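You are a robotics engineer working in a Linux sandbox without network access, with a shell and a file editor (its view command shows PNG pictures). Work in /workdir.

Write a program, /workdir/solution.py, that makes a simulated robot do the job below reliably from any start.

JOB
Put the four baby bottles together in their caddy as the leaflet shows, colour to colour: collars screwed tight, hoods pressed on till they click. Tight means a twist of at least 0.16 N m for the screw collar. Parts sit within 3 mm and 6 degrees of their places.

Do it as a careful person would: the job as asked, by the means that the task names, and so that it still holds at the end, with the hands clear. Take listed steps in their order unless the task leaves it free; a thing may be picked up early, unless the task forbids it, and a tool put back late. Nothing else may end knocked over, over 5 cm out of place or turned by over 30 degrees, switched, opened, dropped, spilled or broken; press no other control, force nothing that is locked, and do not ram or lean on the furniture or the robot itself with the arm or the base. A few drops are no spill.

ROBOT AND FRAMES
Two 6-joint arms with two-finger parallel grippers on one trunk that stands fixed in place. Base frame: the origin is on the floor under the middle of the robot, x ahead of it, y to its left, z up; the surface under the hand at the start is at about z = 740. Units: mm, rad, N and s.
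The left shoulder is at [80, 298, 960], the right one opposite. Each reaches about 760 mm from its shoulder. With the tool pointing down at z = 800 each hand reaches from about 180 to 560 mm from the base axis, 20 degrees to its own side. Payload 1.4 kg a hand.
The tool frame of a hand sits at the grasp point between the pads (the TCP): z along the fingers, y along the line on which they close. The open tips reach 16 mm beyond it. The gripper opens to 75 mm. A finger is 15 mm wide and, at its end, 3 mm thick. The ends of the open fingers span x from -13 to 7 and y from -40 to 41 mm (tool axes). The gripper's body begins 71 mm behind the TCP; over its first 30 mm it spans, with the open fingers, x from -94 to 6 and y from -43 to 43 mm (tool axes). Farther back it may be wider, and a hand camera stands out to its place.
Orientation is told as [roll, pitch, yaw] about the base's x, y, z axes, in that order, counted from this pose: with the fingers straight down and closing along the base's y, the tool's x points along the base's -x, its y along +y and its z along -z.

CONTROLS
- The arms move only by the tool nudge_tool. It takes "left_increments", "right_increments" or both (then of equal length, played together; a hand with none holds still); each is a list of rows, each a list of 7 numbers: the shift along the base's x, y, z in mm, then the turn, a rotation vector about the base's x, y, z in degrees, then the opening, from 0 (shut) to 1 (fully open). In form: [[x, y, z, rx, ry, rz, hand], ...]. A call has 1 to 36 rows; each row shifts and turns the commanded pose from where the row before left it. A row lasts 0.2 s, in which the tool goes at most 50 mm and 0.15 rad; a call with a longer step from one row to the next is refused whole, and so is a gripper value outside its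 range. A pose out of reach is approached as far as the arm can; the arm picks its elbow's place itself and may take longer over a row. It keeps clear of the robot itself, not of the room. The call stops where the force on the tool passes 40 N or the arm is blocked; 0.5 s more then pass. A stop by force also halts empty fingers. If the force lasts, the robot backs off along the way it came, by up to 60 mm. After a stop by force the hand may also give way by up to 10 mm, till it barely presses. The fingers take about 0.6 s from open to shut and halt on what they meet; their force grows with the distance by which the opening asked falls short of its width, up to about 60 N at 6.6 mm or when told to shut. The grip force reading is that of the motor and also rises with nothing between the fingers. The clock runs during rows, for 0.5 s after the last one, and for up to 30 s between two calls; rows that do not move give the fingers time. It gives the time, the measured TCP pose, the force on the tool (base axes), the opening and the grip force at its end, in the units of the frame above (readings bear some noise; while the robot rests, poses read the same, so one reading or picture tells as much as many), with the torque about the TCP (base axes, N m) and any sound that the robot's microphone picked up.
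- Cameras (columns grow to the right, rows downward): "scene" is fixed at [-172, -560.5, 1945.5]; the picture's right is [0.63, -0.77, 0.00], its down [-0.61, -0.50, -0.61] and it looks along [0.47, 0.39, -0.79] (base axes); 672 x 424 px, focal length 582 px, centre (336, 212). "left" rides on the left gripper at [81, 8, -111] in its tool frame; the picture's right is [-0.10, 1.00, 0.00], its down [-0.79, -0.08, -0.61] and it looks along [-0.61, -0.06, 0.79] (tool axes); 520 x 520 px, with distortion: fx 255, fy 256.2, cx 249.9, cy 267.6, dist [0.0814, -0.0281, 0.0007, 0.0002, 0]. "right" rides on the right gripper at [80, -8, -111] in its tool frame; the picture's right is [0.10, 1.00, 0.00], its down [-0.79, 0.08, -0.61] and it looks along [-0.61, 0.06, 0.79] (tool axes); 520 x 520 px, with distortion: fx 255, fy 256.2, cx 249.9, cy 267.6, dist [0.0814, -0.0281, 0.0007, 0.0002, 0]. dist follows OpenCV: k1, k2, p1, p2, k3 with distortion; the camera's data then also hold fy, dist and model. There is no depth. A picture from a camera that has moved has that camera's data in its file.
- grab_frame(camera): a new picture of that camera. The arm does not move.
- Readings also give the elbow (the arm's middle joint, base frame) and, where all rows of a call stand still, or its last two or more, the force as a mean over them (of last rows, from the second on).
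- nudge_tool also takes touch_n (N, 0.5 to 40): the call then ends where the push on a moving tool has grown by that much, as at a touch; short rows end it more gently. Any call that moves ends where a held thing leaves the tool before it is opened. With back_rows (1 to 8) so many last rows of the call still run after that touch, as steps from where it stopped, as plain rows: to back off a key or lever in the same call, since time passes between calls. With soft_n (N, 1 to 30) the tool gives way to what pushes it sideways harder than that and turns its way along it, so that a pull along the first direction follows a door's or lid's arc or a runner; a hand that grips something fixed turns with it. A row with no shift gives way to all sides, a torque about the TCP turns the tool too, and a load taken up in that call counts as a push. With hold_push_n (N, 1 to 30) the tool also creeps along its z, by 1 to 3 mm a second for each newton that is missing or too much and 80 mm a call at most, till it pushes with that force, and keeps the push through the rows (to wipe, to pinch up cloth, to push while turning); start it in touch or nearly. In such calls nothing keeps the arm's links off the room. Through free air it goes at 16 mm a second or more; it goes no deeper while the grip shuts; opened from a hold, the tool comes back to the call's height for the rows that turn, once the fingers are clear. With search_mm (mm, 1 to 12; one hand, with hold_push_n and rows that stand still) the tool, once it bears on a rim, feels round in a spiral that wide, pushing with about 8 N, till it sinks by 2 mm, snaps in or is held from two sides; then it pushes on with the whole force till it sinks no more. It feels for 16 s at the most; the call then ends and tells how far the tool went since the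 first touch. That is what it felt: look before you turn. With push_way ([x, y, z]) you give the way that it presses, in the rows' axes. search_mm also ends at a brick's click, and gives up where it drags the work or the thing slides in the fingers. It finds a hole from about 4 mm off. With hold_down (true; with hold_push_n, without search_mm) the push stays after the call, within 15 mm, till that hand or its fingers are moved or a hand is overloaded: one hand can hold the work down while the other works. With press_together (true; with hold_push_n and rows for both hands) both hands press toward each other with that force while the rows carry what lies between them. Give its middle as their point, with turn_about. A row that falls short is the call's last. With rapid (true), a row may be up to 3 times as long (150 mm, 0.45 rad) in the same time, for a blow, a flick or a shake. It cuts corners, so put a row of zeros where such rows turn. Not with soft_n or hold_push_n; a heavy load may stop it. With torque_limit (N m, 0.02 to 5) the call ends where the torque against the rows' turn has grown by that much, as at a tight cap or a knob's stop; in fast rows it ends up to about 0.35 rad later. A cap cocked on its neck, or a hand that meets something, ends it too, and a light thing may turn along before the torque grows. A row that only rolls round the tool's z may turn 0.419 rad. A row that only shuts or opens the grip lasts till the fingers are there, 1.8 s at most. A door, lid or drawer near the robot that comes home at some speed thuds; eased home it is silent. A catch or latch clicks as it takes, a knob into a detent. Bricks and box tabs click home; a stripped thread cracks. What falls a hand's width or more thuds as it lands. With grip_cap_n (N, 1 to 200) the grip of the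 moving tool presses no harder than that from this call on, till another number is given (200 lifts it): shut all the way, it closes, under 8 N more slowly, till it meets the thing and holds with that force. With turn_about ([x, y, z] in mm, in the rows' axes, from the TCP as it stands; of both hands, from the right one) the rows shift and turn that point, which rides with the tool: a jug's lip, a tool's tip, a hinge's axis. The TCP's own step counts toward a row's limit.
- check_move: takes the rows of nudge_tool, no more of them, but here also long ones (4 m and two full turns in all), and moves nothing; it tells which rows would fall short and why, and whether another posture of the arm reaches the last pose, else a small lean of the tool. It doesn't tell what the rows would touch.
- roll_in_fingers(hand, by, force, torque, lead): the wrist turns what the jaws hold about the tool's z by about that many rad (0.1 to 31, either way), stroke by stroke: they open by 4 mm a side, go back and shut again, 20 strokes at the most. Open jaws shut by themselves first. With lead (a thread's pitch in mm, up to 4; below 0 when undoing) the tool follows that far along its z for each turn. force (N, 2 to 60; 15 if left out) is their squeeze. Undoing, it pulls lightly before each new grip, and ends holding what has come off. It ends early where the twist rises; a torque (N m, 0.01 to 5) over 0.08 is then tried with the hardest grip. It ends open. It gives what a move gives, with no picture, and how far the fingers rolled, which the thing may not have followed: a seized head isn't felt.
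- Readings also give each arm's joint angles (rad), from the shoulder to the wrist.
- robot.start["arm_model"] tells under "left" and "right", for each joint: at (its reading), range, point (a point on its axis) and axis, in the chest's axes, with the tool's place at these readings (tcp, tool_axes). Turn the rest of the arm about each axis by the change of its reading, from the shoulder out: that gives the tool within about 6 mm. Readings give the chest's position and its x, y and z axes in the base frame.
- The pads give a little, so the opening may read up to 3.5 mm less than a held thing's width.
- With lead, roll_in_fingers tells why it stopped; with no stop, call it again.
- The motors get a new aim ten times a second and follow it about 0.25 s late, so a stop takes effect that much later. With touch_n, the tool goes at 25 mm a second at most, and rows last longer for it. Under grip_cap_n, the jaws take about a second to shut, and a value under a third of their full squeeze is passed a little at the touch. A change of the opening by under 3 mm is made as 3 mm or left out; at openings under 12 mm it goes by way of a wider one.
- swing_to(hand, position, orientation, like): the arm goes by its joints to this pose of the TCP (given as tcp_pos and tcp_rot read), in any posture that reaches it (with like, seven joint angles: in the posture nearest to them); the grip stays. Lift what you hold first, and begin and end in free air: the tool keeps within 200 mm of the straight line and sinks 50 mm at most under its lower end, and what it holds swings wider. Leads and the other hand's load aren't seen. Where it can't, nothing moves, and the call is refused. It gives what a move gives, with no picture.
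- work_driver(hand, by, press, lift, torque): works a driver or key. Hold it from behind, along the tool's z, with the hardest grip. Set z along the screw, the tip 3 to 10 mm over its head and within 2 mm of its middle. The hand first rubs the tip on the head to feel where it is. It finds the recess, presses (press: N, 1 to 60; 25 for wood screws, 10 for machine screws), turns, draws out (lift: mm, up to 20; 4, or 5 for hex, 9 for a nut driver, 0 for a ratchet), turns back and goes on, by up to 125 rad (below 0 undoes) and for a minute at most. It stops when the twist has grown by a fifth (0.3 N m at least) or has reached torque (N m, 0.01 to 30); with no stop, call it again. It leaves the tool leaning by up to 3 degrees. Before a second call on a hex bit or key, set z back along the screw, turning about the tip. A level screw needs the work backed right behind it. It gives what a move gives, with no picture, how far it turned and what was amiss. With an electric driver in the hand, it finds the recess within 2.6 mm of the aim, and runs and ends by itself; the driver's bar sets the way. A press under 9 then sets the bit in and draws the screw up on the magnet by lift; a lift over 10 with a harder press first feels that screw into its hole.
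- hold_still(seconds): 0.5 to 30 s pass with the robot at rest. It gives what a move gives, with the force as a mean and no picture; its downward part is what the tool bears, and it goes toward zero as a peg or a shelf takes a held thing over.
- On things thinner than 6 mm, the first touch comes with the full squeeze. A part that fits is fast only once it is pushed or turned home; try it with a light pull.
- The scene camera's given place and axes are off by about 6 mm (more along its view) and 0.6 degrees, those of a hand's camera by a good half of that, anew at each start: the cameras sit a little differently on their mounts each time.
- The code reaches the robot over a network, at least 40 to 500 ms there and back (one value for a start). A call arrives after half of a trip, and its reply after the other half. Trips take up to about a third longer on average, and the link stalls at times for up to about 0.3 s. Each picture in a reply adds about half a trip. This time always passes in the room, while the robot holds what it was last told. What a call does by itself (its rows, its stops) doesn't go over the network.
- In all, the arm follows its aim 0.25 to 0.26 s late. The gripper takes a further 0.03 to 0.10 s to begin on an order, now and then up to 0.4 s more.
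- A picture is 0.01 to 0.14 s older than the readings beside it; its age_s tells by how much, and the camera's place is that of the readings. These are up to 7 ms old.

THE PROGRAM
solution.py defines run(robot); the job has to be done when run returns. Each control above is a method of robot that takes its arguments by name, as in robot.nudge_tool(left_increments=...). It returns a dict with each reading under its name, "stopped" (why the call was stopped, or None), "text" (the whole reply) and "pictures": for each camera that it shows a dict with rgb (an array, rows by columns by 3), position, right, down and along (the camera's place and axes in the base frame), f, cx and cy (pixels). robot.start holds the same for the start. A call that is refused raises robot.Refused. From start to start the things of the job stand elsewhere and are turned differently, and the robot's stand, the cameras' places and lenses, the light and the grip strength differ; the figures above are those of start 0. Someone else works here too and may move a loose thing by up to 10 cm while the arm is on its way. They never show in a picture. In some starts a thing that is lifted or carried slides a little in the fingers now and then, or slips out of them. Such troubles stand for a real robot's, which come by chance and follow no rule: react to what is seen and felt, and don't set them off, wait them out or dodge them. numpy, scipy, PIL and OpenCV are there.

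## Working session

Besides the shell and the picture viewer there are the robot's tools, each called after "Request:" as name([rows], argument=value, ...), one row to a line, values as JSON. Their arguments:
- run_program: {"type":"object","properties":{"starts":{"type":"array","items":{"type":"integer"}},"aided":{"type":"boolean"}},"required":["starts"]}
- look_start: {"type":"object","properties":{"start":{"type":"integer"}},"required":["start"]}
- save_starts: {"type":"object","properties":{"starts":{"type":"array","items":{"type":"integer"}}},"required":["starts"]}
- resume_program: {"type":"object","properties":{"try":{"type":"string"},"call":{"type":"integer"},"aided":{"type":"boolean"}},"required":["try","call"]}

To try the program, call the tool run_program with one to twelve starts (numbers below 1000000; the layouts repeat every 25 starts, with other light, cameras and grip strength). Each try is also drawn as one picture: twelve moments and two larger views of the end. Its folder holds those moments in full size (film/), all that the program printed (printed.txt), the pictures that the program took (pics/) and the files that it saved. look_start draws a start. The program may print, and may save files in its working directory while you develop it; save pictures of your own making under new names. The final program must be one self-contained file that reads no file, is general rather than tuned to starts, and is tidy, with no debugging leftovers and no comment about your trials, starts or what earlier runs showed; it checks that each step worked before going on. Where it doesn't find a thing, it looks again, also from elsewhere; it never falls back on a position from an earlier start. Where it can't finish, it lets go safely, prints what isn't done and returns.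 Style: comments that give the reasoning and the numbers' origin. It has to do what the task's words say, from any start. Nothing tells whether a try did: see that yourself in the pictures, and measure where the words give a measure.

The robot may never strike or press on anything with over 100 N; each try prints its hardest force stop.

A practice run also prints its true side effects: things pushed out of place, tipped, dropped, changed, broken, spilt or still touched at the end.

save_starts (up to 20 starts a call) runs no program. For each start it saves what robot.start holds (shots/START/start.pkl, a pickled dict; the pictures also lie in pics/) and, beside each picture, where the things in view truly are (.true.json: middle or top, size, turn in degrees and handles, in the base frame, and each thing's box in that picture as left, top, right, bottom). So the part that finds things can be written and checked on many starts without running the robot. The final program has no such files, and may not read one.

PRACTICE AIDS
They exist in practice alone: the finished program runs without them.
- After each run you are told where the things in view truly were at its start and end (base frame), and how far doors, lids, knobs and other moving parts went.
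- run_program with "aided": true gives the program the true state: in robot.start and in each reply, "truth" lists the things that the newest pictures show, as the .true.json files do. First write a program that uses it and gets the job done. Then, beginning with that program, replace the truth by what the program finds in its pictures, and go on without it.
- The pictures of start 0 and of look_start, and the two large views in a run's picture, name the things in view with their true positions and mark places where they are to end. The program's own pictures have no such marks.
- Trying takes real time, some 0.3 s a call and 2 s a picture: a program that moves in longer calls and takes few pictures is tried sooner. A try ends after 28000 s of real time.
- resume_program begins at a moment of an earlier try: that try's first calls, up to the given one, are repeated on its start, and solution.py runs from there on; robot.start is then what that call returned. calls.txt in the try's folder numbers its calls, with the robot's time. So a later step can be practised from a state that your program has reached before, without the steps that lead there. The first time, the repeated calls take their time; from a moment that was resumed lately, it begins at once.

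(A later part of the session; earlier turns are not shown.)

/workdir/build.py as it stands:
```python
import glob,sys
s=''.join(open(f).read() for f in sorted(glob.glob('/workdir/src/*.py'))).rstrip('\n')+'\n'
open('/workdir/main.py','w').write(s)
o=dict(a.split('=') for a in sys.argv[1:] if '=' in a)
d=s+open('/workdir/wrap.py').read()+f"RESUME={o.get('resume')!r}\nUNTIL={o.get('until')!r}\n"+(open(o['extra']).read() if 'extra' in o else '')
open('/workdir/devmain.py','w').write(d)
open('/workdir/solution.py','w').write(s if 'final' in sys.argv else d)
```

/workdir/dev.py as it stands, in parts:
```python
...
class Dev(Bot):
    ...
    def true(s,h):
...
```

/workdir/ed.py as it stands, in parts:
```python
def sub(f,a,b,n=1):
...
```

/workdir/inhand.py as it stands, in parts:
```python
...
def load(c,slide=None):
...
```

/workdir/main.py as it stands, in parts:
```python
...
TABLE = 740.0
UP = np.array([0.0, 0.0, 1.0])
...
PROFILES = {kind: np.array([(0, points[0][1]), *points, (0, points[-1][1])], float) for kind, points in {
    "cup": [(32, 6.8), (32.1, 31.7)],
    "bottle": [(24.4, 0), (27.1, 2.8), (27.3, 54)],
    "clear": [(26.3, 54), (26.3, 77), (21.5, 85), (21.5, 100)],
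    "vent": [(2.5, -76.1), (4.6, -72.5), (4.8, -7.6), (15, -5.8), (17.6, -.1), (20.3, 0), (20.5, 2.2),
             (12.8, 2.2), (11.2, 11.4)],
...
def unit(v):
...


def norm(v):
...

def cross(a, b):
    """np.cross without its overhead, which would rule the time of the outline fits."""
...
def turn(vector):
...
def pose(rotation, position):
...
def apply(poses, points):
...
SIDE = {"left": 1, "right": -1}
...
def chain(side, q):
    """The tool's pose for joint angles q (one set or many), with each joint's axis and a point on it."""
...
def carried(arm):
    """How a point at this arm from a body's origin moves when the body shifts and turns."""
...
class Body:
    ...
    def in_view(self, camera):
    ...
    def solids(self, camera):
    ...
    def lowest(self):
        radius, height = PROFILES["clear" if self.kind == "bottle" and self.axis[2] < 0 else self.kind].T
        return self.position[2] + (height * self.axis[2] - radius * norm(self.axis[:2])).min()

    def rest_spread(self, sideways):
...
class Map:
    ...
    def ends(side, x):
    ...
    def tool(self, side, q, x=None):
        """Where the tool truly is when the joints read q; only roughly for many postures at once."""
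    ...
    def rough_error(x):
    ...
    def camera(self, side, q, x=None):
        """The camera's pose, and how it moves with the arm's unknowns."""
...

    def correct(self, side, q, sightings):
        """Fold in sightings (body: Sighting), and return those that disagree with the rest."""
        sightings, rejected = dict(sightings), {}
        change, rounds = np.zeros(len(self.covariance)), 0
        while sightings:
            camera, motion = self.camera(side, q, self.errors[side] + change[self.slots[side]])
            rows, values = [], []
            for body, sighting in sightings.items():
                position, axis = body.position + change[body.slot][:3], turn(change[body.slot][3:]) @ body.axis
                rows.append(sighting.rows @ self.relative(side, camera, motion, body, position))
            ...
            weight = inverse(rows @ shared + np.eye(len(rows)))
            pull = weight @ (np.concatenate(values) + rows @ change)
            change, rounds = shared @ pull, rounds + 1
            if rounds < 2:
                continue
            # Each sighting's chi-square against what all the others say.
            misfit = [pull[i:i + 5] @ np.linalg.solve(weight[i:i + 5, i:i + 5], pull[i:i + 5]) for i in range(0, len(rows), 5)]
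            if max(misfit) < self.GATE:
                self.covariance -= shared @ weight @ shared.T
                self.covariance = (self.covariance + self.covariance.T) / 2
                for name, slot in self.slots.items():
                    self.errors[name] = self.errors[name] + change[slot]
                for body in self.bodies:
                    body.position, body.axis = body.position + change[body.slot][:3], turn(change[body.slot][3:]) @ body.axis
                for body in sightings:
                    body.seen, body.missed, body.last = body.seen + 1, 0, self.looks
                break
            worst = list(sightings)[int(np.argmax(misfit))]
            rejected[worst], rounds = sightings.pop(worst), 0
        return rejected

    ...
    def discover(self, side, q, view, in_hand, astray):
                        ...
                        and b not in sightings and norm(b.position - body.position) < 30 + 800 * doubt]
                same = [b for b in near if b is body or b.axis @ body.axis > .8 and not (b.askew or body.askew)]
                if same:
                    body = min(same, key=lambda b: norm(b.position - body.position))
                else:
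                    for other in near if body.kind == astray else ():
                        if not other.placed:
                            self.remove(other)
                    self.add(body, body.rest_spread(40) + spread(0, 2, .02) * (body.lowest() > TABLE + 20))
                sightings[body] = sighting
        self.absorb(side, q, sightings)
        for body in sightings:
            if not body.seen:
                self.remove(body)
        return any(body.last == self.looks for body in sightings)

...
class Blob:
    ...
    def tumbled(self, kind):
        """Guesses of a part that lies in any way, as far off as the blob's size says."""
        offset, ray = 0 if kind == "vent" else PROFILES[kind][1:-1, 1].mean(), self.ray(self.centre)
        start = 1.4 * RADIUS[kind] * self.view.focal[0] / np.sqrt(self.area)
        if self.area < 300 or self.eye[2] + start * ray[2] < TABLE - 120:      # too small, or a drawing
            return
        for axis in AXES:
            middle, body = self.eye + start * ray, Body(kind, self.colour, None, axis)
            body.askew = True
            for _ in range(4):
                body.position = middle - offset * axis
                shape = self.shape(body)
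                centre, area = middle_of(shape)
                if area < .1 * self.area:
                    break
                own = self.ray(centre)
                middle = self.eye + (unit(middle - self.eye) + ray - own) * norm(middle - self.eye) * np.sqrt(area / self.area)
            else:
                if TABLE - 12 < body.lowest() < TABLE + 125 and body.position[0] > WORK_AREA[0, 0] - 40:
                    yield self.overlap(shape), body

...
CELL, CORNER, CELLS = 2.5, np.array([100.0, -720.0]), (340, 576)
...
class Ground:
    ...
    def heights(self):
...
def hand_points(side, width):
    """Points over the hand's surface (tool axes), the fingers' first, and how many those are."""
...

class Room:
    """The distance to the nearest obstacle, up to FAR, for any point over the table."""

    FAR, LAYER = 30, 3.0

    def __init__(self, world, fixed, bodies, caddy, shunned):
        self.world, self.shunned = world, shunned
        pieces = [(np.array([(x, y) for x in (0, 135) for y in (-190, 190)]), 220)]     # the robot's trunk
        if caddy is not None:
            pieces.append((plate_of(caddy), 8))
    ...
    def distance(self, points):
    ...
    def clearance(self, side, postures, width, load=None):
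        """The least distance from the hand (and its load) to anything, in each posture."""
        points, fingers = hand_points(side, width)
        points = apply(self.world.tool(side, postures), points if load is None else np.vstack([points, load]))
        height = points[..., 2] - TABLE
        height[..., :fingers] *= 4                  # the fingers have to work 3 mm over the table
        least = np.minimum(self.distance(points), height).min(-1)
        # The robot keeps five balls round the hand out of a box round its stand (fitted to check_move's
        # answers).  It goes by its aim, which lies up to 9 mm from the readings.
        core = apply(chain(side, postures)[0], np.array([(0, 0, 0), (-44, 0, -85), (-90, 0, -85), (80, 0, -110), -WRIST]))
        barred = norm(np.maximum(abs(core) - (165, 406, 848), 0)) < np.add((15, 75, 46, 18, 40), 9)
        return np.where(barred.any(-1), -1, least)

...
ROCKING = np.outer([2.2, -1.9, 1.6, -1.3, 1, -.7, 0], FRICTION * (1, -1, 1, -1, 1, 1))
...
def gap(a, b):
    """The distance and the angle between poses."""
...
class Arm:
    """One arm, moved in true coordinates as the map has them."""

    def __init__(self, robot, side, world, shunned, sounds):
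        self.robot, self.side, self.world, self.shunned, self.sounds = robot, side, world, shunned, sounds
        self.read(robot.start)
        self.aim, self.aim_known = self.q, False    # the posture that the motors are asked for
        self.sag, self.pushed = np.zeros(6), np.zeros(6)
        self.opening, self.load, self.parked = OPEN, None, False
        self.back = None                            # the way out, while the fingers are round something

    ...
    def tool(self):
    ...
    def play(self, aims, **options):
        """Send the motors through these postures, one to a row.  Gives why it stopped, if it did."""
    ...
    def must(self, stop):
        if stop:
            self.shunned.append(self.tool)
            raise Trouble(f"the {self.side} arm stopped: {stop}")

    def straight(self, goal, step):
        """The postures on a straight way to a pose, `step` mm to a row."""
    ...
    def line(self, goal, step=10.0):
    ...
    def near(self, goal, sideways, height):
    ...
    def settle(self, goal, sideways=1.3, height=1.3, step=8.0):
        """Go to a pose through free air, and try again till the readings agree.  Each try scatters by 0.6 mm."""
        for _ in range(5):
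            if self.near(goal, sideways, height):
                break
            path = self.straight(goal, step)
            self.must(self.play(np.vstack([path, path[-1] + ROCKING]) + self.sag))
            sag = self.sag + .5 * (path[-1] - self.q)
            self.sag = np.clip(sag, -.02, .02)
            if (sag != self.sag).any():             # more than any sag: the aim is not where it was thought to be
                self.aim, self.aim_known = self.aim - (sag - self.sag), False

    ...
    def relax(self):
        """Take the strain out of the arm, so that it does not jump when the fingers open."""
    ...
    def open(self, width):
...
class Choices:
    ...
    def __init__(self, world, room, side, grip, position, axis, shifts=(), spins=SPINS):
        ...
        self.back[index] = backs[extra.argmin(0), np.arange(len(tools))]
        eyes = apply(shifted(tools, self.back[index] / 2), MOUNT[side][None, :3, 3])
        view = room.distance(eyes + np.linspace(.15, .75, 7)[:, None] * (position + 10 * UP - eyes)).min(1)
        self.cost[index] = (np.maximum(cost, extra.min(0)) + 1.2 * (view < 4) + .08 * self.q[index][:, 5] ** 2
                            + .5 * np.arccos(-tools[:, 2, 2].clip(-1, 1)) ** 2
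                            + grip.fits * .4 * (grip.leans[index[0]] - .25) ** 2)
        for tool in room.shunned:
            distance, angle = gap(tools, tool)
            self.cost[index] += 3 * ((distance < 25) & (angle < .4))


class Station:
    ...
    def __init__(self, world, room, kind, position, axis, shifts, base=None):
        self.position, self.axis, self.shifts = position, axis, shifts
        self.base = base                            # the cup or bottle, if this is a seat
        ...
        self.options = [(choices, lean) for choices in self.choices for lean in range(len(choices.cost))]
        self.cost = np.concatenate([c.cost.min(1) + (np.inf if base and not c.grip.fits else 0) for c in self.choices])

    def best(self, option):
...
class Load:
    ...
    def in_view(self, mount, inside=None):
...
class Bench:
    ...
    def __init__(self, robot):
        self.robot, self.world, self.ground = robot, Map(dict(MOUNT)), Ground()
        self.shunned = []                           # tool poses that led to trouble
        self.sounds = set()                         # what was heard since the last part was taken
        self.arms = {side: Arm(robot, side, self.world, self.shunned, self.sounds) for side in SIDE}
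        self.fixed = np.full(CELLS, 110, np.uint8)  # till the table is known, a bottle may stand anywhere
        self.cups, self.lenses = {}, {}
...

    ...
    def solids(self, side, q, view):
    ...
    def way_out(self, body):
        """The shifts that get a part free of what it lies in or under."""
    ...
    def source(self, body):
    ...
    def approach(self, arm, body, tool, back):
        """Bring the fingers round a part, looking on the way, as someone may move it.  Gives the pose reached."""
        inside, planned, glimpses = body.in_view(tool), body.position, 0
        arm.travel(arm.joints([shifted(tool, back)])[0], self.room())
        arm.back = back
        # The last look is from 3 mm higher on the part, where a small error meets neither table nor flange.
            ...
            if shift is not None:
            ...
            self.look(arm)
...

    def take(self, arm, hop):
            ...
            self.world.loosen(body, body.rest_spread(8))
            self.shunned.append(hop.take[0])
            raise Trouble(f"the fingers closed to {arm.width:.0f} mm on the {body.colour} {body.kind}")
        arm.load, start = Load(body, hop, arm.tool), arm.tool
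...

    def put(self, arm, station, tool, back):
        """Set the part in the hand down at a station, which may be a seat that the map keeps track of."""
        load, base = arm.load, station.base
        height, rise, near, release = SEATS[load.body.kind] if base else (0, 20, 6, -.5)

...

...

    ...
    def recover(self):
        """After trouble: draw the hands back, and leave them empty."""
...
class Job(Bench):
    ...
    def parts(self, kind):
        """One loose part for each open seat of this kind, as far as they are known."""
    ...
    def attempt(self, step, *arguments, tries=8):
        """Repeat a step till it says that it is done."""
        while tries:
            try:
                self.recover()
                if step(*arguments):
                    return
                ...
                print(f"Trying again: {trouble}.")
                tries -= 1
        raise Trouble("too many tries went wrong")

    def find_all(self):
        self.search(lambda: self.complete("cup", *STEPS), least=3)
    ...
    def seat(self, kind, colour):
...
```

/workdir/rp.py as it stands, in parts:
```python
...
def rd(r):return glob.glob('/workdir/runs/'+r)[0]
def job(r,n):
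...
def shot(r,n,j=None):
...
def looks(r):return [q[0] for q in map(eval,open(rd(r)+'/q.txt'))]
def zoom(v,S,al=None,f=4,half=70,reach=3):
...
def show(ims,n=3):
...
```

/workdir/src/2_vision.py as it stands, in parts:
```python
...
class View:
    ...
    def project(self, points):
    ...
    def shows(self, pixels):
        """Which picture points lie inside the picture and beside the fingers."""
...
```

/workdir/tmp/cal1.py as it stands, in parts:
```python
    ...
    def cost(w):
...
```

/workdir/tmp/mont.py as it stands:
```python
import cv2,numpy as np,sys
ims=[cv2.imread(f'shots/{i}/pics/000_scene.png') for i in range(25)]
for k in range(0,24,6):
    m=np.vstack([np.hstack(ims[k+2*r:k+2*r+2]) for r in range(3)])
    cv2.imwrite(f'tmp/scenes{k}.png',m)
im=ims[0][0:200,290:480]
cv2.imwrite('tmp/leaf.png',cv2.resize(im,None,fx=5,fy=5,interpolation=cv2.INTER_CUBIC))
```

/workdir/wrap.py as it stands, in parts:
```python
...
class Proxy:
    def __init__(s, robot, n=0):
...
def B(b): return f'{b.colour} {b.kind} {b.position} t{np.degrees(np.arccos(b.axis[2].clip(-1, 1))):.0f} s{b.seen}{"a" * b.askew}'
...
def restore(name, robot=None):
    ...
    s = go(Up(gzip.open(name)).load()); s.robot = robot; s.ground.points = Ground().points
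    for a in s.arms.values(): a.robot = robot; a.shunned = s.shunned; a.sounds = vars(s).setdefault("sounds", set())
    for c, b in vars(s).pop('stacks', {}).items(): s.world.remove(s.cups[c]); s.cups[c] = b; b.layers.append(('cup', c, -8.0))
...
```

```bash
cd /workdir && cat > tmp/nw.py <<'E'
from rp import *
j=job(sys.argv[1],int(sys.argv[2]));kind=sys.argv[3]
for b in j.world.bodies: print(B(b),b.axis,'P'*b.placed)
room=j.room()
im=cv2.applyColorMap(np.clip(room.heights.astype(int)*2,0,255).astype(np.uint8),cv2.COLORMAP_TURBO)
im=cv2.resize(im,None,fx=2,fy=2,interpolation=cv2.INTER_NEAREST)
def px(p):return (int((p[1]-CORNER[1])/CELL*2),int((p[0]-CORNER[0])/CELL*2))
for b in j.parts(kind):
    cv2.line(im,px(b.position),px(b.position-76*b.axis),(255,255,255),1)
    print(B(b),j.way_out(b),j.source(b).cost.min())
cv2.imwrite('tmp/a.png',im[::-1,::-1])
E
./py tmp/nw.py 044_start6 210 vent
```

```text
teal hood [561.3  280.04 739.75] t0 s26 [-0.01 -0.    1.  ] 
purple hood [310.28 306.38 739.92] t0 s6 [-0. -0.  1.] 
pink hood [342.51  24.65 740.03] t0 s18 [-0. -0.  1.] 
yellow hood [274.68 111.24 740.2 ] t0 s6 [-0. -0.  1.] 
tan teat [ 373.23 -181.09  740.33] t0 s17 [-0.  0.  1.] 
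tan teat [546.93  36.95 740.12] t0 s24 [-0. -0.  1.] 
tan teat [ 515.57 -302.51  740.04] t0 s21 [-0. -0.  1.] 
pink collar [ 390.96 -282.44  739.94] t0 s18 [0. 0. 1.] 
blue vent [ 342.73 -376.29  759.48] t79 s8 [0.97 0.15 0.19] 
blue vent [ 277.96 -490.09  756.17] t72 s10 [-0.66  0.69  0.31] 
tan teat [ 532.66 -531.57  740.08] t0 s7 [-0. -0.  1.] 
yellow collar [ 248.92 -204.59  739.84] t0 s10 [ 0. -0.  1.] 
purple collar [ 522.18 -222.67  739.88] t0 s18 [-0.    0.01  1.  ] 
blue vent [ 559.12 -396.55  758.86] t78 s13 [-0.53  0.82  0.2 ] 
purple bottle [264.25 -91.75 748.22] t0 s5 [0. 0. 1.] P
pink bottle [427.98 -88.62 747.77] t0 s5 [-0.    0.01  1.  ] P
teal bottle [509.73 -86.35 747.65] t0 s8 [-0.  0.  1.] P
yellow bottle [346.63 -91.23 747.93] t0 s2 [-0.  0.  1.] P
blue vent [ 277.96 -490.09  756.17] t72 s10 [array([ 0.,  0., 20.])] inf
blue vent [ 559.12 -396.55  758.86] t78 s13 [array([ 0.,  0., 20.])] inf
blue vent [ 342.73 -376.29  759.48] t79 s8 [array([ 0.,  0., 20.])] inf
```

View /workdir/tmp/a.png

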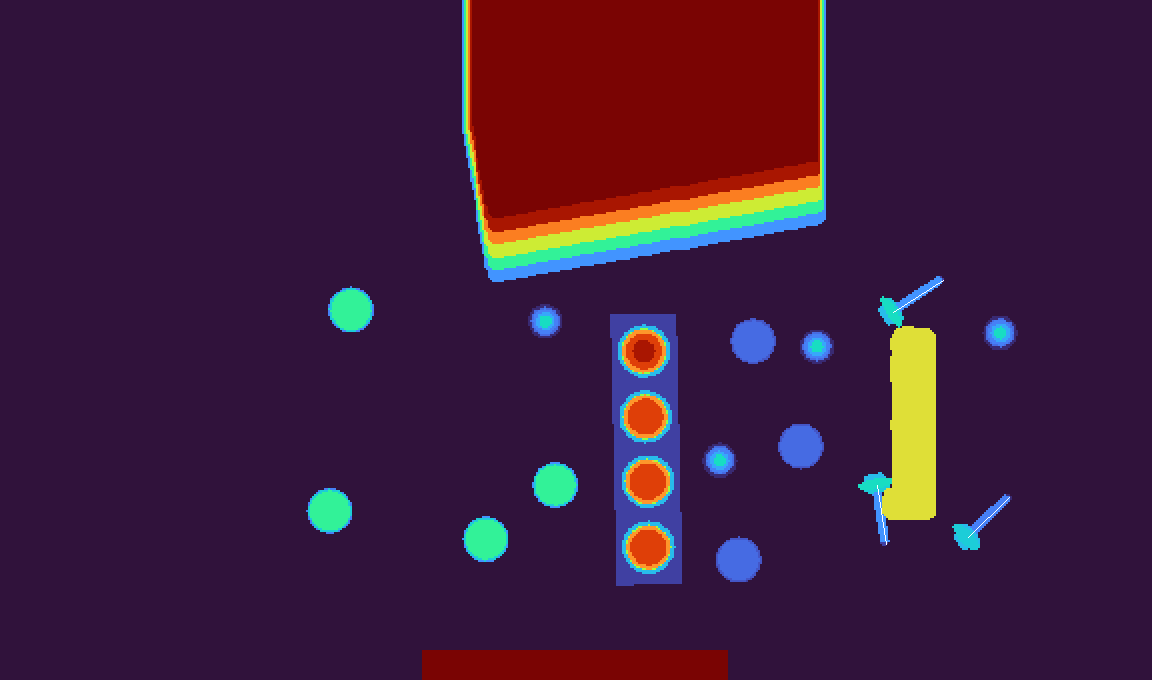

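```bash
cd /workdir && cat > tmp/t6.py <<'E'
from rp import *
import pickle
t=json.load(open(glob.glob('shots/6/pics/*scene*.true.json')[0]))
print(t if not isinstance(t,list) else [(x['name'],x['centre'],x.get('tilt'),x.get('yaw'),x.get('size')) for x in t if 'vent' in x['name'] or 'rack' in x['name']])
E
./py tmp/t6.py | cut -c1-1500; ls runs/044_start6/pics | head -30 | tr '\n' ' '; W=200 ./lg 044_start6 0 215 'take|==|TROUB|approach|found' | head -40
```

```text
{'time_s': 0.0, 'things': [{'name': 'bottle caddy', 'centre': [392.0, -91.0, 756.0], 'size': [335.0, 80.0, 32.0], 'yaw': -179.0, 'tilt': 0, 'foot_top_z': [740.0, 772.0], 'box': [243, 183, 371, 244]}, {'name': 'baby bottle', 'centre': [495.0, 445.0, 790.0], 'size': [54.0, 54.0, 100.0], 'yaw': 118.0, 'tilt': 0, 'foot_top_z': [740.0, 840.0], 'box': [276, 45, 294, 79]}, {'name': 'vent tube', 'centre': [580.0, -424.0, 753.0], 'size': [41.0, 40.0, 88.0], 'yaw': -147.0, 'tilt': 78, 'foot_top_z': [724.0, 781.0], 'box': [410, 281, 441, 309]}, {'name': 'teat', 'centre': [377.0, -182.0, 760.0], 'size': [41.0, 39.0, 40.0], 'yaw': 54.0, 'tilt': 0, 'foot_top_z': [740.0, 780.0], 'box': [305, 233, 321, 249]}, {'name': 'baby bottle', 'centre': [450.0, 71.0, 790.0], 'size': [54.0, 54.0, 100.0], 'yaw': 27.0, 'tilt': 0, 'foot_top_z': [740.0, 840.0]}, {'name': 'vent tube', 'centre': [307.0, -516.0, 753.0], 'size': [41.0, 40.0, 88.0], 'yaw': -136.0, 'tilt': 78, 'foot_top_z': [724.0, 781.0], 'box': [311, 355, 349, 382]}, {'name': 'teat', 'centre': [520.0, -304.0, 760.0], 'size': [41.0, 39.0, 40.0], 'yaw': -18.0, 'tilt': 0, 'foot_top_z': [740.0, 780.0], 'box': [374, 256, 390, 272]}, {'name': 'baby bottle', 'centre': [712.0, 316.0, 790.0], 'size': [54.0, 54.0, 100.0], 'yaw': 110.0, 'tilt': 0, 'foot_top_z': [740.0, 840.0], 'box': [355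, 54, 373, 89]}, {'name': 'vent tube', 'centre': [315.0, -382.0, 753.0], 'size': [41.0, 40.0, 88.0], 'yaw': 98.0, 'tilt': 78, 'foot_top_z': [724.0, 781.0], 'box': [298, 3
000_left.json 000_left.png 000_right.json 000_right.png 000_scene.json 000_scene.png 006_left.json 006_left.png 008_left.json 008_left.png 011_left.json 011_left.png 013_left.json 013_left.png 016_left.json 016_left.png 018_left.json 018_left.png 021_left.json 021_left.png 023_left.json 023_left.png 027_right.json 027_right.png 030_right.json 030_right.png 032_right.json 032_right.png 035_right.json 035_right.png  36 71 == find_all 23 real 45 wait 33
 56 134 found {'bottle': 4, 'vent': 4, 'teat': 4, 'collar': 4, 'hood': 4} 24
 56 134 == caddy [387.1 -89.4] [499, 425, 354, 291] real 80 wait 58
 56 134 == fit bottle real 80 wait 58
 57 139 take grip 55 lean 6.0 cost 0.0 0.0 seat [264.1 -92.2 747.8]
 57 139 approach left purple bottle [405.7 213.6 740.] t0 s9 q [23. 56. 179. 68. 154. 4.]
 80 185 == fit bottle real 109 wait 84
 80 185 == fit bottle real 109 wait 84
 81 193 take grip 55 lean 18.0 cost 0.1 0.1 seat [428.6 -88. 747.8]
 81 193 approach right pink bottle [445.7 72.7 740.1] t0 s14 q [78. 106. 87. 85. 159. -6.]
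 83 199 TROUBLE the pink bottle is not where it was
 84 202 == fit bottle real 117 wait 90
 86 206 == fit bottle real 120 wait 92
 87 212 take grip 55 lean 24.0 cost 0.1 0.1 seat [428.5 -88. 747.8]
 87 212 approach left pink bottle [455. 124.7 740.1] t0 s2 q [41. 55. 182. 33. 154. -4.]
 115 268 == fit bottle real 159 wait 127
 115 268 == fit bottle real 159 wait 127
 115 268 take grip 55 lean 36.0 cost 0.3 0.3 seat [510. -86.3 748.2]
 115 268 approach left teal bottle [489.2 447.8 739.8] t0 s6 q [-32. 50. 199. -0. 159. -1.]
 159 361 == fit bottle real 214 wait 181
 159 361 == fit bottle real 214 wait 181
 159 361 take grip 55 lean 42.0 cost 0.6 0.4 seat [346.6 -90.6 748.3]
 159 361 approach left yellow bottle [707.5 318.8 740.1] t0 s17 q [-4. 120. 74. 44. 152. -9.]
 185 417 == fit bottle real 241 wait 207
 185 417 == fit bottle real 242 wait 207
 185 417 == fit vent real 242 wait 207
 186 425 take grip 2.7 lean 48.0 cost 0.6 0.5 seat [509.7 -86.2 847.3]
 186 425 approach right blue vent [373.7 -525.6 759.8] t78 s7 q [-101. 93. 160. 98. 104. 170.]
 210 474 == fit vent real 272 wait 236
 210 474 == fit vent real 273 wait 236
 210 474 TROUBLE there is no way to bring the blue vent
 210 474 == fit vent real 279 wait 236
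 210 474 TROUBLE there is no way to bring the blue vent
 210 474 == fit vent real 287 wait 236
 210 474 TROUBLE there is no way to bring the blue vent
 210 474 == fit vent real 295 wait 236
 210 474 TROUBLE there is no way to bring the blue vent
 210 474 == fit vent real 303 wait 236
 210 474 TROUBLE there is no way to bring the blue vent
 210 474 == fit vent real 310 wait 236
```

```bash
cd /workdir && cat > tmp/t6b.py <<'E'
from rp import *
r='044_start6';j=job(r,210)
V=j.parts('vent');ims=[]
for n in looks(r):
    h,q,w,v=shot(r,n,j);cam=j.world.camera(h,q)[0]
    for b in V:
        S=b.solids(cam);p=v.project(S[0].middle[None])
        if S[0].middle[2]>30 and v.shows(p)[0] and norm(S[0].middle)<420:
            im=zoom(v,S,f=3,half=65);cv2.putText(im,f'{n} {b.position[0]:.0f} d{norm(S[0].middle):.0f}',(5,20),0,.6,(0,255,255),2);ims.append(im)
print(len(ims))
show(ims[:12],4)
E
./py tmp/t6b.py
```

```text
12
```

View /workdir/tmp/a.png

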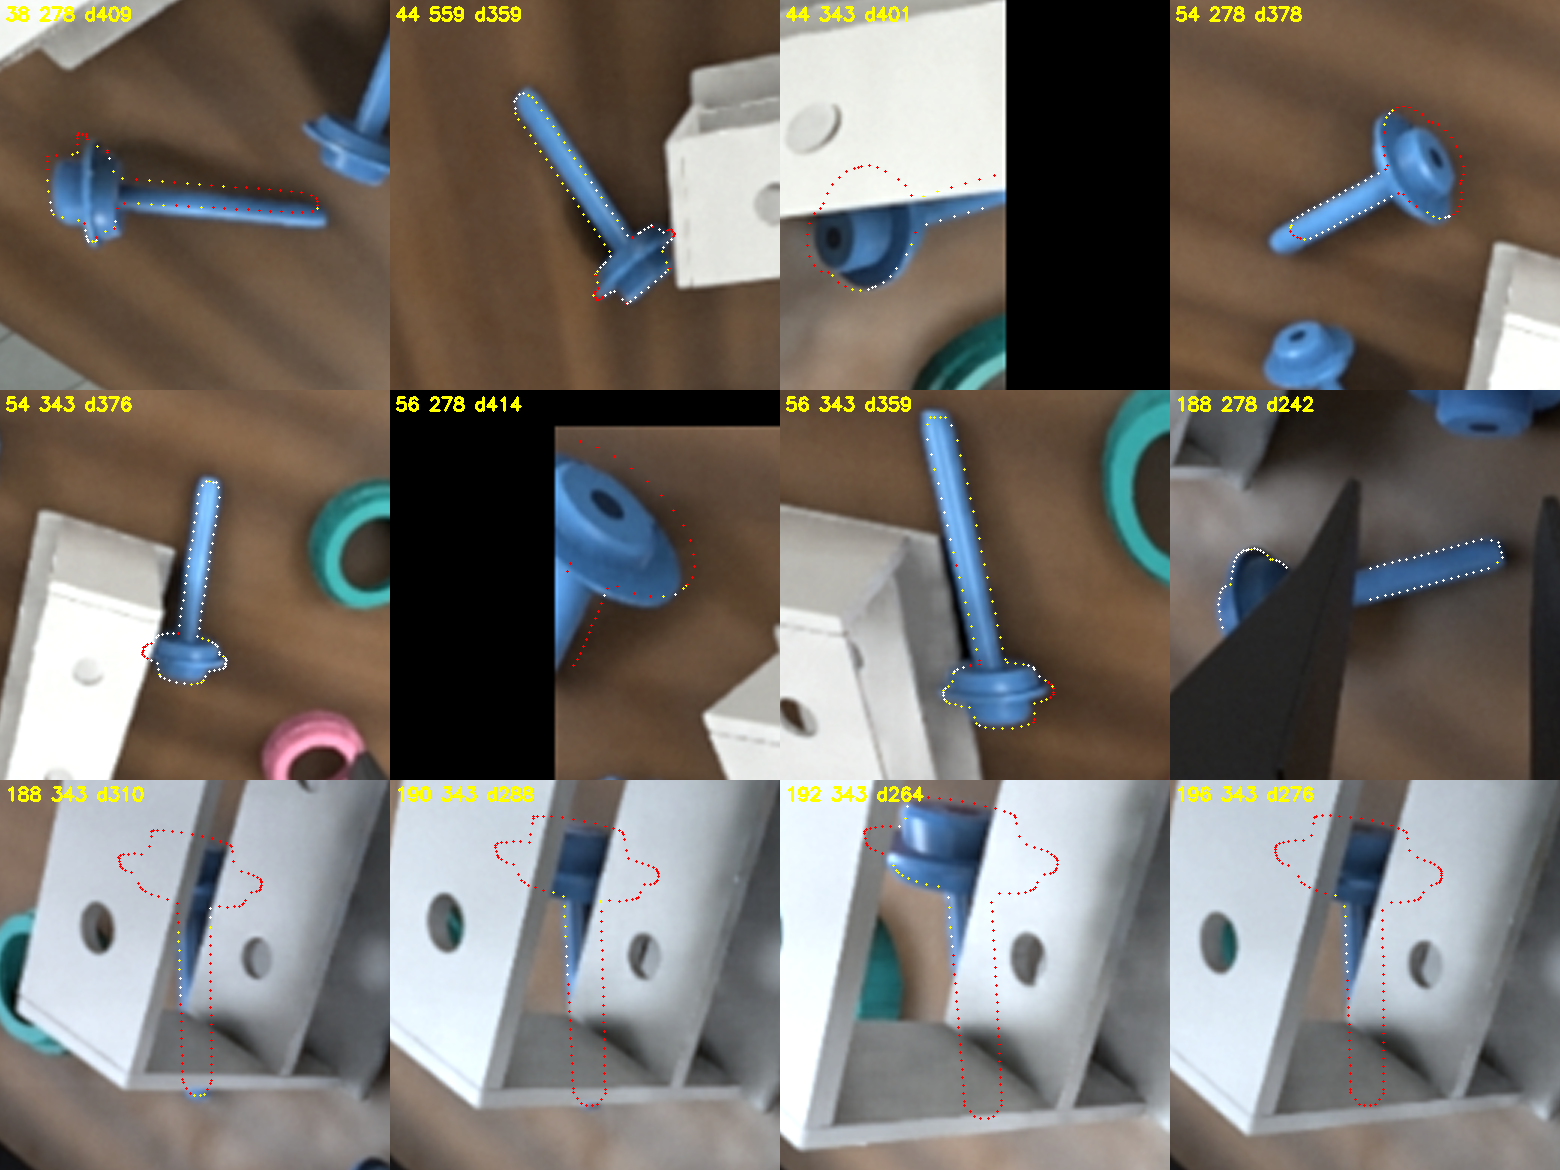

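```bash
cd /workdir && ls *.py tmp/*.py | tr '\n' ' '; echo; cat > tmp/tt.py <<'E'
import json,glob,collections
for n in range(25):
    T={}
    for f in glob.glob(f'shots/{n}/pics/*.true.json'):
        for x in json.load(open(f))['things']: T[(x['name'],tuple(x['centre']))]=x
    c=collections.Counter(k[0] for k in T)
    if n==0:print(c);print([x for k,x in T.items() if 'rack' in k[0] or 'leaf' in k[0] or 'sheet' in k[0]])
    print(n,len(T),[ (x['tilt']) for k,x in T.items() if 'vent' in k[0]],end=' | ')
E
./py tmp/tt.py | cut -c1-1800
```

```text
build.py carries.py crop.py dev.py devmain.py e1.py ed.py inhand.py kin.py main.py mont.py rp.py slides.py solution.py tmp/blk.py tmp/cal1.py tmp/cal2.py tmp/cal3.py tmp/cal4.py tmp/cal5.py tmp/col.py tmp/e.py tmp/fing.py tmp/fing2.py tmp/fing3.py tmp/fing4.py tmp/h1.py tmp/h2.py tmp/h3.py tmp/h4.py tmp/h5.py tmp/h6.py tmp/mont.py tmp/nw.py tmp/plot.py tmp/stiff.py tmp/sv.py tmp/t.py tmp/t1.py tmp/t2.py tmp/t3.py tmp/t4.py tmp/t5.py tmp/t6.py tmp/t6b.py tmp/u1.py tmp/u2.py tmp/u3.py tmp/u4.py tmp/u5.py tmp/u6.py tmp/u7.py tmp/u8.py tmp/x1.py tmp/x2.py tmp/x3.py vis.py wrap.py 
Counter({'baby bottle': 4, 'vent tube': 4, 'teat': 4, 'screw collar': 2, 'bottle caddy': 1, 'bottle hood': 1})
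[]
0 16 [78, 78, 78, 78] | 1 16 [78, 78, 78, 78] | 2 16 [78, 78, 78, 3] | 3 16 [78, 78, 78, 78] | 4 16 [78, 78, 78, 78] | 5 16 [78, 78, 5, 78] | 6 16 [78, 78, 78, 78] | 7 16 [78, 78, 78, 78] | 8 16 [78, 78, 78, 78] | 9 16 [78, 78, 78, 78] | 10 16 [82, 78, 78, 78] | 11 16 [78, 78, 78, 78] | 12 16 [78, 78, 78, 78] | 13 16 [78, 82, 78, 78] | 14 16 [78, 78, 78, 78] | 15 16 [78, 82, 78, 78] | 16 16 [78, 78, 78, 78] | 17 16 [78, 78, 78, 78] | 18 16 [78, 78, 78, 78] | 19 16 [78, 78, 78, 78] | 20 16 [78, 78, 78, 78] | 21 16 [78, 78, 78, 82] | 22 16 [82, 78, 78, 78] | 23 16 [82, 78, 78, 78] | 24 16 [73, 0, 87, 78] | 
```

```bash
cd /workdir && cat ed.py && cat > tmp/e.py <<'E'
from ed import *
# A: wrist and forearm
sub(4,'''class Room:
''','''def wrist_points(side, postures):
    """Points over the two motors behind the wrist's centre and the end of the forearm."""
    _, axes, points = chain(side, postures)
    x, y = SIDE[side] * axes[..., 4, :], axes[..., 3, :]
    motors = [(a, b, c) for a in (38, 69, 100) for b in (-30, 0, 30) for c in (-30, 30)]
    motors += [(a, b, c) for a in (-30, 40) for b in (-36, 36) for c in (44, 74, 104)]
    back = unit(points[..., 2, :] - points[..., 3, :])
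    forearm = [(a, b, 32) for a in (40, 80, 120) for b in (-32, 0, 32)]
    return np.concatenate([apply(pose(np.stack([x, y, cross(x, y)], -1), points[..., 4, :]), np.array(motors, float)),
                           apply(pose(np.stack([back, y, cross(y, back)], -1), points[..., 3, :]), np.array(forearm, float))], -2)


class Room:
''')
sub(4,'''        """The least distance from the hand (and its load) to anything, in each posture."""
        points, fingers = hand_points(side, width)
        points = apply(self.world.tool(side, postures), points if load is None else np.vstack([points, load]))
''','''        """The least distance from the hand, its load and the wrist to anything, in each posture."""
        points, fingers = hand_points(side, width)
        points = apply(self.world.tool(side, postures), points if load is None else np.vstack([points, load]))
        errors = self.world.errors[side]
        wrist = apply(self.world.ends(side, errors)[0], wrist_points(side, postures + self.world.rough_error(errors)))
        points = np.concatenate([points, wrist], -2)
''')
# ground constraint
sub(3,'''                self.covariance -= shared @ weight @ shared.T
                self.covariance = (self.covariance + self.covariance.T) / 2
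                for name, slot in self.slots.items():
                    self.errors[name] = self.errors[name] + change[slot]
                for body in self.bodies:
                    body.position, body.axis = body.position + change[body.slot][:3], turn(change[body.slot][3:]) @ body.axis
                for body in sightings:
                    body.seen, body.missed, body.last = body.seen + 1, 0, self.looks
''','''                self.update(change, shared @ weight @ shared.T)
                for body in sightings:
                    body.seen, body.missed, body.last = body.seen + 1, 0, self.looks
                    self.lay(body)
''')
sub(3,'''    def correct(self, side, q, sightings):
''','''    def update(self, change, learnt):
        self.covariance -= learnt
        self.covariance = (self.covariance + self.covariance.T) / 2
        for side, slot in self.slots.items():
            self.errors[side] = self.errors[side] + change[slot]
        for body in self.bodies:
            body.position, body.axis = body.position + change[body.slot][:3], turn(change[body.slot][3:]) @ body.axis

    def lay(self, body):
        """Where a lying part would reach into the table, it lies on it (to 0.5 mm)."""
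        for _ in range(0 if body.upright else 2):
            point, row = body.lowest(), np.zeros(len(self.covariance))
            if point[2] < TABLE - .5:
                row[body.slot] = carried(point - body.position)[2]
                shared = self.covariance @ row
                gain = shared / (row @ shared + .25)
                self.update(gain * (TABLE - point[2]), np.outer(gain, shared))

    def correct(self, side, q, sightings):
''')
sub(3,'''        radius, height = PROFILES["clear" if self.kind == "bottle" and self.axis[2] < 0 else self.kind].T
        return self.position[2] + (height * self.axis[2] - radius * norm(self.axis[:2])).min()
''','''        profile = PROFILES["clear" if self.kind == "bottle" and self.axis[2] < -.1 else self.kind]
        points = self.position + profile @ np.array([unit(self.axis[2] * self.axis - UP), self.axis])
        return points[points[:, 2].argmin()]
''')
sub(3,'body.lowest() > TABLE + 20','body.lowest()[2] > TABLE + 20')
sub(3,'TABLE - 12 < body.lowest() <','TABLE - 12 < body.lowest()[2] <')
# B: settle
sub(5,'''        for _ in range(5):
            if self.near(goal, sideways, height):
                break
            path = self.straight(goal, step)
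            self.must(self.play(np.vstack([path, path[-1] + ROCKING]) + self.sag))
''','''        before = np.inf
        for _ in range(5):
            if self.near(goal, sideways, height):
                break
            path = self.straight(goal, step)
            self.must(self.play(np.vstack([path, path[-1] + ROCKING]) + self.sag))
            error = gap(self.tool, goal)[0]
            if error > max(4, .8 * before):         # in free air each try halves the error
                self.sag = np.zeros(6)
                self.relax()
                self.must("something is in the way")
            before = error
''')
# C: shunning
sub(5,'''    def __init__(self, robot, side, world, shunned, sounds):
        self.robot, self.side, self.world, self.shunned, self.sounds = robot, side, world, shunned, sounds
''','''    def __init__(self, robot, side, world, sounds):
        self.robot, self.side, self.world, self.sounds = robot, side, world, sounds
''')
sub(5,'''            self.shunned.append(self.tool)
''','')
sub(7,'''Arm(robot, side, self.world, self.shunned, self.sounds)''','''Arm(robot, side, self.world, self.sounds)''')
sub(7,'''        self.shunned = []                           # tool poses that led to trouble
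''','''        self.planned, self.shunned = None, []       # the tool's pose being worked towards; those that led to trouble
''')
sub(7,'''            self.shunned.append(hop.take[0])
''','')
sub(7,'''        inside, planned, glimpses = body.in_view(tool), body.position, 0
''','''        inside, planned, glimpses = body.in_view(tool), body.position, 0
        self.planned = tool
''')
sub(7,'''        load, base = arm.load, station.base
''','''        load, base, self.planned = arm.load, station.base, tool
''')
sub(6,'''            self.cost[index] += 3 * ((distance < 25) & (angle < .4))
''','''            self.cost[index] += 4 * (distance < 30) * np.maximum(1 - angle / .8, 0)
''')
sub(8,'''        while tries:
            try:
                self.recover()
''','''        self.shunned.clear()
        while tries:
            try:
                self.planned = None
                self.recover()
''')
sub(8,'''                tries -= 1
''','''                tries -= 1
                if self.planned is not None:
                    self.shunned.append(self.planned)
''')
# D: leans at seats
sub(6,'''        self.cost = np.concatenate([c.cost.min(1) + (np.inf if base and not c.grip.fits else 0) for c in self.choices])
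''','''        # Leaning by more than 66 degrees, the hand has its camera too low to see a seat.
        self.cost = np.concatenate([np.where(not base or c.grip.fits & (c.grip.leans < 1.2), c.cost.min(1), np.inf)
                                    for c in self.choices])
''')
E
./py tmp/e.py && sed -i 's/ a.shunned = s.shunned;//' wrap.py && python3 build.py until=vent && cat > tmp/t.py <<'E'
from rp import *
j=job('044_start4',296)
d=rd('044_start4')
A=[eval(l) for l in open(d+'/a.txt')]
room=j.room()
for a in A:
    if a[7]:
        q=np.array(a[4]);P_=wrist_points(a[1],q[None]+j.world.rough_error(j.world.errors[a[1]]))[0]
        print(a[0],a[1],room.distance(P_).min(),P_[:,2].min()-TABLE)
q=np.array([-.87, .05, 1.7, 1.25, np.pi / 2, 0]);print(wrist_points('left',q[None])[0][-9:],chain('left',q)[2])
E
./py tmp/t.py; grep TROUB runs/044_start4/log.txt | cut -c1-150
```

```text
def sub(f,a,b,n=1):
    f=f if '.' in f else __import__('glob').glob('/workdir/src/%s_*.py'%f)[0]
    s=open(f).read(); assert s.count(a)>=1,(f,a); open(f,'w').write(s.replace(a,b) if n==0 else s.replace(a,b,n))
def span(f,a,b,t):
    "replace from a up to (not incl.) b"
    f=f if '.' in f else __import__('glob').glob('/workdir/src/%s_*.py'%f)[0]
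    s=open(f).read();i=s.index(a);j=s.index(b,i+1) if b else len(s);open(f,'w').write(s[:i]+t+s[j:])
421 1 q [ 54.  57. 150.  54. 158.   3.] aim-q [  7.  -1.  10. -12.   5.   8.] tcp [480. -49. 886.] cam [ 372. -110.  941.] cart [-1.  2. -2.] [ 2. -3. -2.]
422 1 q [ 54.  57. 150.  54. 158.   3.] aim-q [ 7. -1. 10. -9.  7.  6.] tcp [481. -48. 886.] cam [ 372. -110.  941.] cart [-2.  2. -2.] [-2. -2. -2.]
423 8 q [ 54.  44. 146.  71. 158.   3.] aim-q [ 7. -1.  0. -7.  5.  8.] tcp [462. -60. 946.] cam [ 354. -121. 1000.] cart [0. 3. 1.] [ 4. -7. -2.]
425 13 q [ 26.   1. 248.  44. 161.  14.] aim-q [  9.  17.   6. -15.   4.  11.] tcp [ 279. -242.  821.] cam [ 178. -252.  912.] cart [-2.  2. -5.] [-3.  7. -2.]
427 11 q [ 26.  12. 251.  30. 161.  14.] aim-q [11.  8.  3. -6.  2.  8.] tcp [ 283. -240.  793.] cam [ 182. -251.  884.] cart [-2.  2. -2.] [-2.  4.  3.]
429 11 q [ 26.  25. 253.  16. 161.  14.] aim-q [ 10.   8.   6. -12.  -1.  11.] tcp [ 287. -239.  764.] cam [ 186. -250.  855.] cart [-2.  2. -2.] [ 3.  2. -1.]
431 9 q [ 26.  28. 252.  15. 160.  13.] aim-q [ 17. -10.  12. -18.  12.  22.] tcp [ 285. -239.  758.] cam [ 187. -251.  851.] cart [0. 3. 0.] [ -3. -17.  -7.]
432 8 q [ 26.  28. 252.  15. 160.  14.] aim-q [ 17. -15.  15. -19.  15.  21.] tcp [ 286. -238.  759.] cam [ 187. -250.  851.] cart [0. 3. 1.] [ -4. -22.  -6.]
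433 8 q [ 26.  27. 253.  15. 160.  14.] aim-q [ 18. -10.  13. -22.  16.  21.] tcp [ 286. -238.  760.] cam [ 186. -249.  852.] cart [1. 3. 0.] [ -5. -22.  -6.]
434 1 q [ 26.  27. 253.  15. 160.  14.] aim-q [ 20. -10.  13. -22.  16.  24.] tcp [ 286. -238.  760.] cam [ 186. -250.  852.] cart [1. 3. 0.] [ -5. -22.  -7.]
435 4 q [ 26.  19. 250.  25. 160.  14.] aim-q [ 20. -16.   9. -16.  16.  23.] tcp [ 287. -238.  781.] cam [ 187. -250.  872.] cart [2. 4. 2.] [ -4. -26.  -6.]
437 19 q [ 39.  74. 101. 119. 157.   1.] aim-q [  8. -11.  22. -27.   9.   7.] tcp [ 480. -125.  926.] cam [ 387. -163. 1017.] cart [ 1.  3. -1.] [ -0. -18.  -1.]
439 8 q [ 39.  75. 101. 118. 157.   0.] aim-q [  8. -28.  43. -41.  11.  14.] tcp [ 480. -126.  921.] cam [ 388. -163. 1014.] cart [0. 2. 1.] [  3. -27.  -9.]
 182    414 TROUBLE the fingers closed to 0 mm on the blue vent
 187    423 TROUBLE the blue vent is not where it was
 310    722 TROUBLE the left arm stopped: stopped in row 13 (left hand): the arm was blocked (forearm on something outside); the commanded pose is now
 326    762 TROUBLE the left arm stopped: stopped in row 7 (left hand): the arm was blocked (forearm on something outside); the commanded pose is now 
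 342    803 TROUBLE the left arm stopped: stopped in row 12 (left hand): the arm was blocked (forearm on something outside); the commanded pose is now
 359    846 TROUBLE the left arm stopped: stopped in row 7 (left hand): the arm was blocked (forearm on something outside); the commanded pose is now 
 375    886 TROUBLE the left arm stopped: stopped in row 7 (left hand): the arm was blocked (forearm on something outside); the commanded pose is now 
 391    926 TROUBLE the left arm stopped: stopped in row 7 (left hand): the arm was blocked (forearm on something outside); the commanded pose is now 
 391    926 TROUBLE too many tries went wrongTraceback (most recent call last):
  File "/workdir/tmp/e.py", line 3, in <module>
    sub(4,'''class Room:
    ~~~^^^^^^^^^^^^^^^^^
    ''','''def wrist_points(side, postures):
    ^^^^^^^^^^^^^^^^^^^^^^^^^^^^^^^^^^^^^^^^
    ...<11 lines>...
    class Room:
    ^^^^^^^^^^^
    ''')
    ^^^^
  File "/workdir/ed.py", line 2, in sub
    f=f if '.' in f else __import__('glob').glob('/workdir/src/%s_*.py'%f)[0]
           ^^^^^^^^
TypeError: argument of type 'int' is not iterable
```

```bash
cd /workdir && sed -i "s/f=f if '.' in f else/f=f if '.' in str(f) else/" ed.py && ./py tmp/e.py && sed -i 's/ a.shunned = s.shunned;//' wrap.py && python3 build.py until=vent && cat > tmp/t.py <<'E'
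from rp import *
j=job('044_start4',296)
d=rd('044_start4')
A=[eval(l) for l in open(d+'/a.txt')]
room=j.room()
for a in A:
    if a[7]:
        q=np.array(a[4]);P_=wrist_points(a[1],q[None]+j.world.rough_error(j.world.errors[a[1]]))[0]
        print(a[0],a[1],room.distance(P_).min(),P_[:,2].min()-TABLE)
q=np.array([-.87, .05, 1.7, 1.25, np.pi / 2, 0]);print(wrist_points('left',q[None])[0][-9::4],chain('left',q)[2][2:4])
E
./py tmp/t.py; W=260 ./lg 044_start4 165 190; W=200 ./lg 044_start3 0 700 'closed'
```

```text
310 left 0.0 100.64987314062012
326 left 0.0 100.5150923437526
342 left 0.0 100.45878121128601
359 left 0.0 100.49761322912514
375 left 0.0 101.25129165967667
391 left 0.0 99.54223887731825
[[ 241.21  465.17 1268.54]
 [ 191.01  455.28 1266.11]
 [ 140.8   445.4  1263.67]] [[  81.4   325.37 1223.67]
 [ 243.75  517.81 1239.04]]
 165 371 line [-0. 0.5 0.4] w 53.2
 169 376 look l n6 | -purple cup [480.5 -45.2 740.3] t1 s28 T [3.1 2.4 -0.3] tilt 0 | +purple bottle [480.4 -43.9 748.2] t0 s2 T [3.6 1.9 -0.2] tilt 0
 169 376 == fit bottle real 207 wait 174
 169 376 seated True [-0. 1.3 7.9] purple bottle [480.4 -43.9 748.2] t0 s2
 169 376 == fit bottle real 207 wait 174
 169 376 == fit vent real 207 wait 174
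 170 384 take grip 2.7 lean 84.0 cost 0.6 1.7 seat [527.6 195.2 848.]
 170 384 approach right blue vent [508.1 -159.2 759.5] t78 s26 q [30. 113. 92. 100. 159. 19.]
 172 390 look r n6 | +blue vent [507.9 -159.3 759.5] t78 s27 T [3.2 2.8 0.2] tilt 78
 174 393 look r n5 | +blue vent [507.9 -159.3 759.5] t78 s28 T [3.2 2.8 0.2] tilt 78
 176 397 look r n5 | +blue vent [507.9 -159.3 759.5] t78 s29 T [3.2 2.8 0.2] tilt 78
 181 411 settle 5 off [-1.8 -1. -1.5]
 182 414 shut 0.0 26.6
 182 414 TROUBLE the fingers closed to 0 mm on the blue vent
 185 419 == fit vent real 222 wait 188
 185 419 take grip 2.7 lean 84.0 cost 0.7 1.7 seat [527.5 195.2 848.]
 185 419 approach right blue vent [507.9 -159.3 759.5] t78 s29 q [12. 117. 92. 99. 105. -5.]
 187 423 look r n8 | Xblue vent [507.8 -159.3 759.5] t78 s29 T [-10.4 -6.8 0.3] tilt 78
 187 423 TROUBLE the blue vent is not where it was
 188 426 == fit vent real 225 wait 191
 188 426 search
 190 430 look r n5
 190 430 == fit vent real 227 wait 192
 190 430 take grip 2.7 lean 78.0 cost 0.6 1.4 seat [496.2 34.4 848.5]
 190 430 approach right blue vent [494. -168.2 758.8] t78 s2 q [34. 115. 89. 111. 153. -50.]
 279 573 TROUBLE the fingers closed to 1 mm on the blue vent
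```

```bash
cd /workdir && W=220 ./lg 044_start3 262 292; cat mont.py; ./py mont.py 044_start4 3 174 176 187; cp tmp/a.png tmp/b.png; ls runs/044_start3/v02[678]*
```

```text
 263 539 line [1.4 0. 2.6] w 23.2
 267 543 look r n2 | +teal bottle [504.4 108.2 747.6] t0 s14 T [0.6 2.8 0.4] tilt 0 | +blue vent [505. 108.4 848.4] t1 s2 T [-1. 2.6 -0.1] tilt 0
 267 543 == fit vent real 324 wait 281
 267 543 seated True [0.6 0.2 100.8] blue vent [505. 108.4 848.4] t1 s2
 267 543 == fit vent real 324 wait 281
 267 543 take grip 2.7 lean 84.0 cost 2.3 1.7 seat [508.8 27.2 847.9]
 267 543 approach right blue vent [560.9 -314.5 759.2] t79 s17 q [1. 128. 61. 112. 170. 9.]
 269 550 look r n3 | +blue vent [561. -314.5 759.1] t79 s18 T [0.6 2. 0.6] tilt 78
 271 554 look r n2 | +blue vent [561. -314.5 759.1] t79 s19 T [0.6 2. 0.6] tilt 78
 273 557 look r n2 | +blue vent [561. -314.5 759.1] t79 s20 T [0.6 2. 0.6] tilt 78
 278 570 settle 5 off [2.3 -0. 3.7]
 279 573 shut 0.8 0.0
 279 573 TROUBLE the fingers closed to 1 mm on the blue vent
 282 578 == fit vent real 337 wait 293
 282 578 take grip -42 lean 84.0 cost 0.2 0.0 RELAY [369.7 -285. 760.]
 282 578 approach right blue vent [561. -314.5 759.1] t79 s20 q [6. 104. 113. 85. 184. 16.]
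 285 586 look r n4 | +blue vent [552.9 -312.1 758.4] t77 s21 T [0.6 2.8 1.3] tilt 78
 287 589 look r n3 | +blue vent [553.3 -312.3 757.8] t78 s22 T [0.2 2.9 1.9] tilt 78
 289 593 look r n1 | -blue vent [553.3 -312.3 757.8] t78 s22 T [0.2 2.9 1.9] tilt 78
import sys,cv2,glob,numpy as np
# mont.py RUN cols n1 n2 ... (annotated looks; suffix r = raw picture)
d=glob.glob('/workdir/runs/'+sys.argv[1])[0];n=int(sys.argv[2]);ims=[]
for f in sys.argv[3:]:
    if f.endswith('r'):
        from rp import picfile;g=picfile(d,int(f[:-1]));im=cv2.resize(cv2.convertScaleAbs(cv2.imread(g)[:348],alpha=1.2),(780,522),interpolation=cv2.INTER_CUBIC)
    else: im=cv2.imread(d+'/v%04d.jpg'%int(f))
    if n>2: im=cv2.resize(im,None,fx=2/n,fy=2/n,interpolation=cv2.INTER_AREA)
    ims.append(im)
while len(ims)%n:ims.append(ims[0]*0)
cv2.imwrite('/workdir/tmp/a.png',np.vstack([np.hstack(ims[i:i+n]) for i in range(0,len(ims),n)]))
runs/044_start3/v0260.jpg
runs/044_start3/v0267.jpg
runs/044_start3/v0269.jpg
runs/044_start3/v0271.jpg
runs/044_start3/v0273.jpg
runs/044_start3/v0285.jpg
runs/044_start3/v0287.jpg
runs/044_start3/v0289.jpg
```

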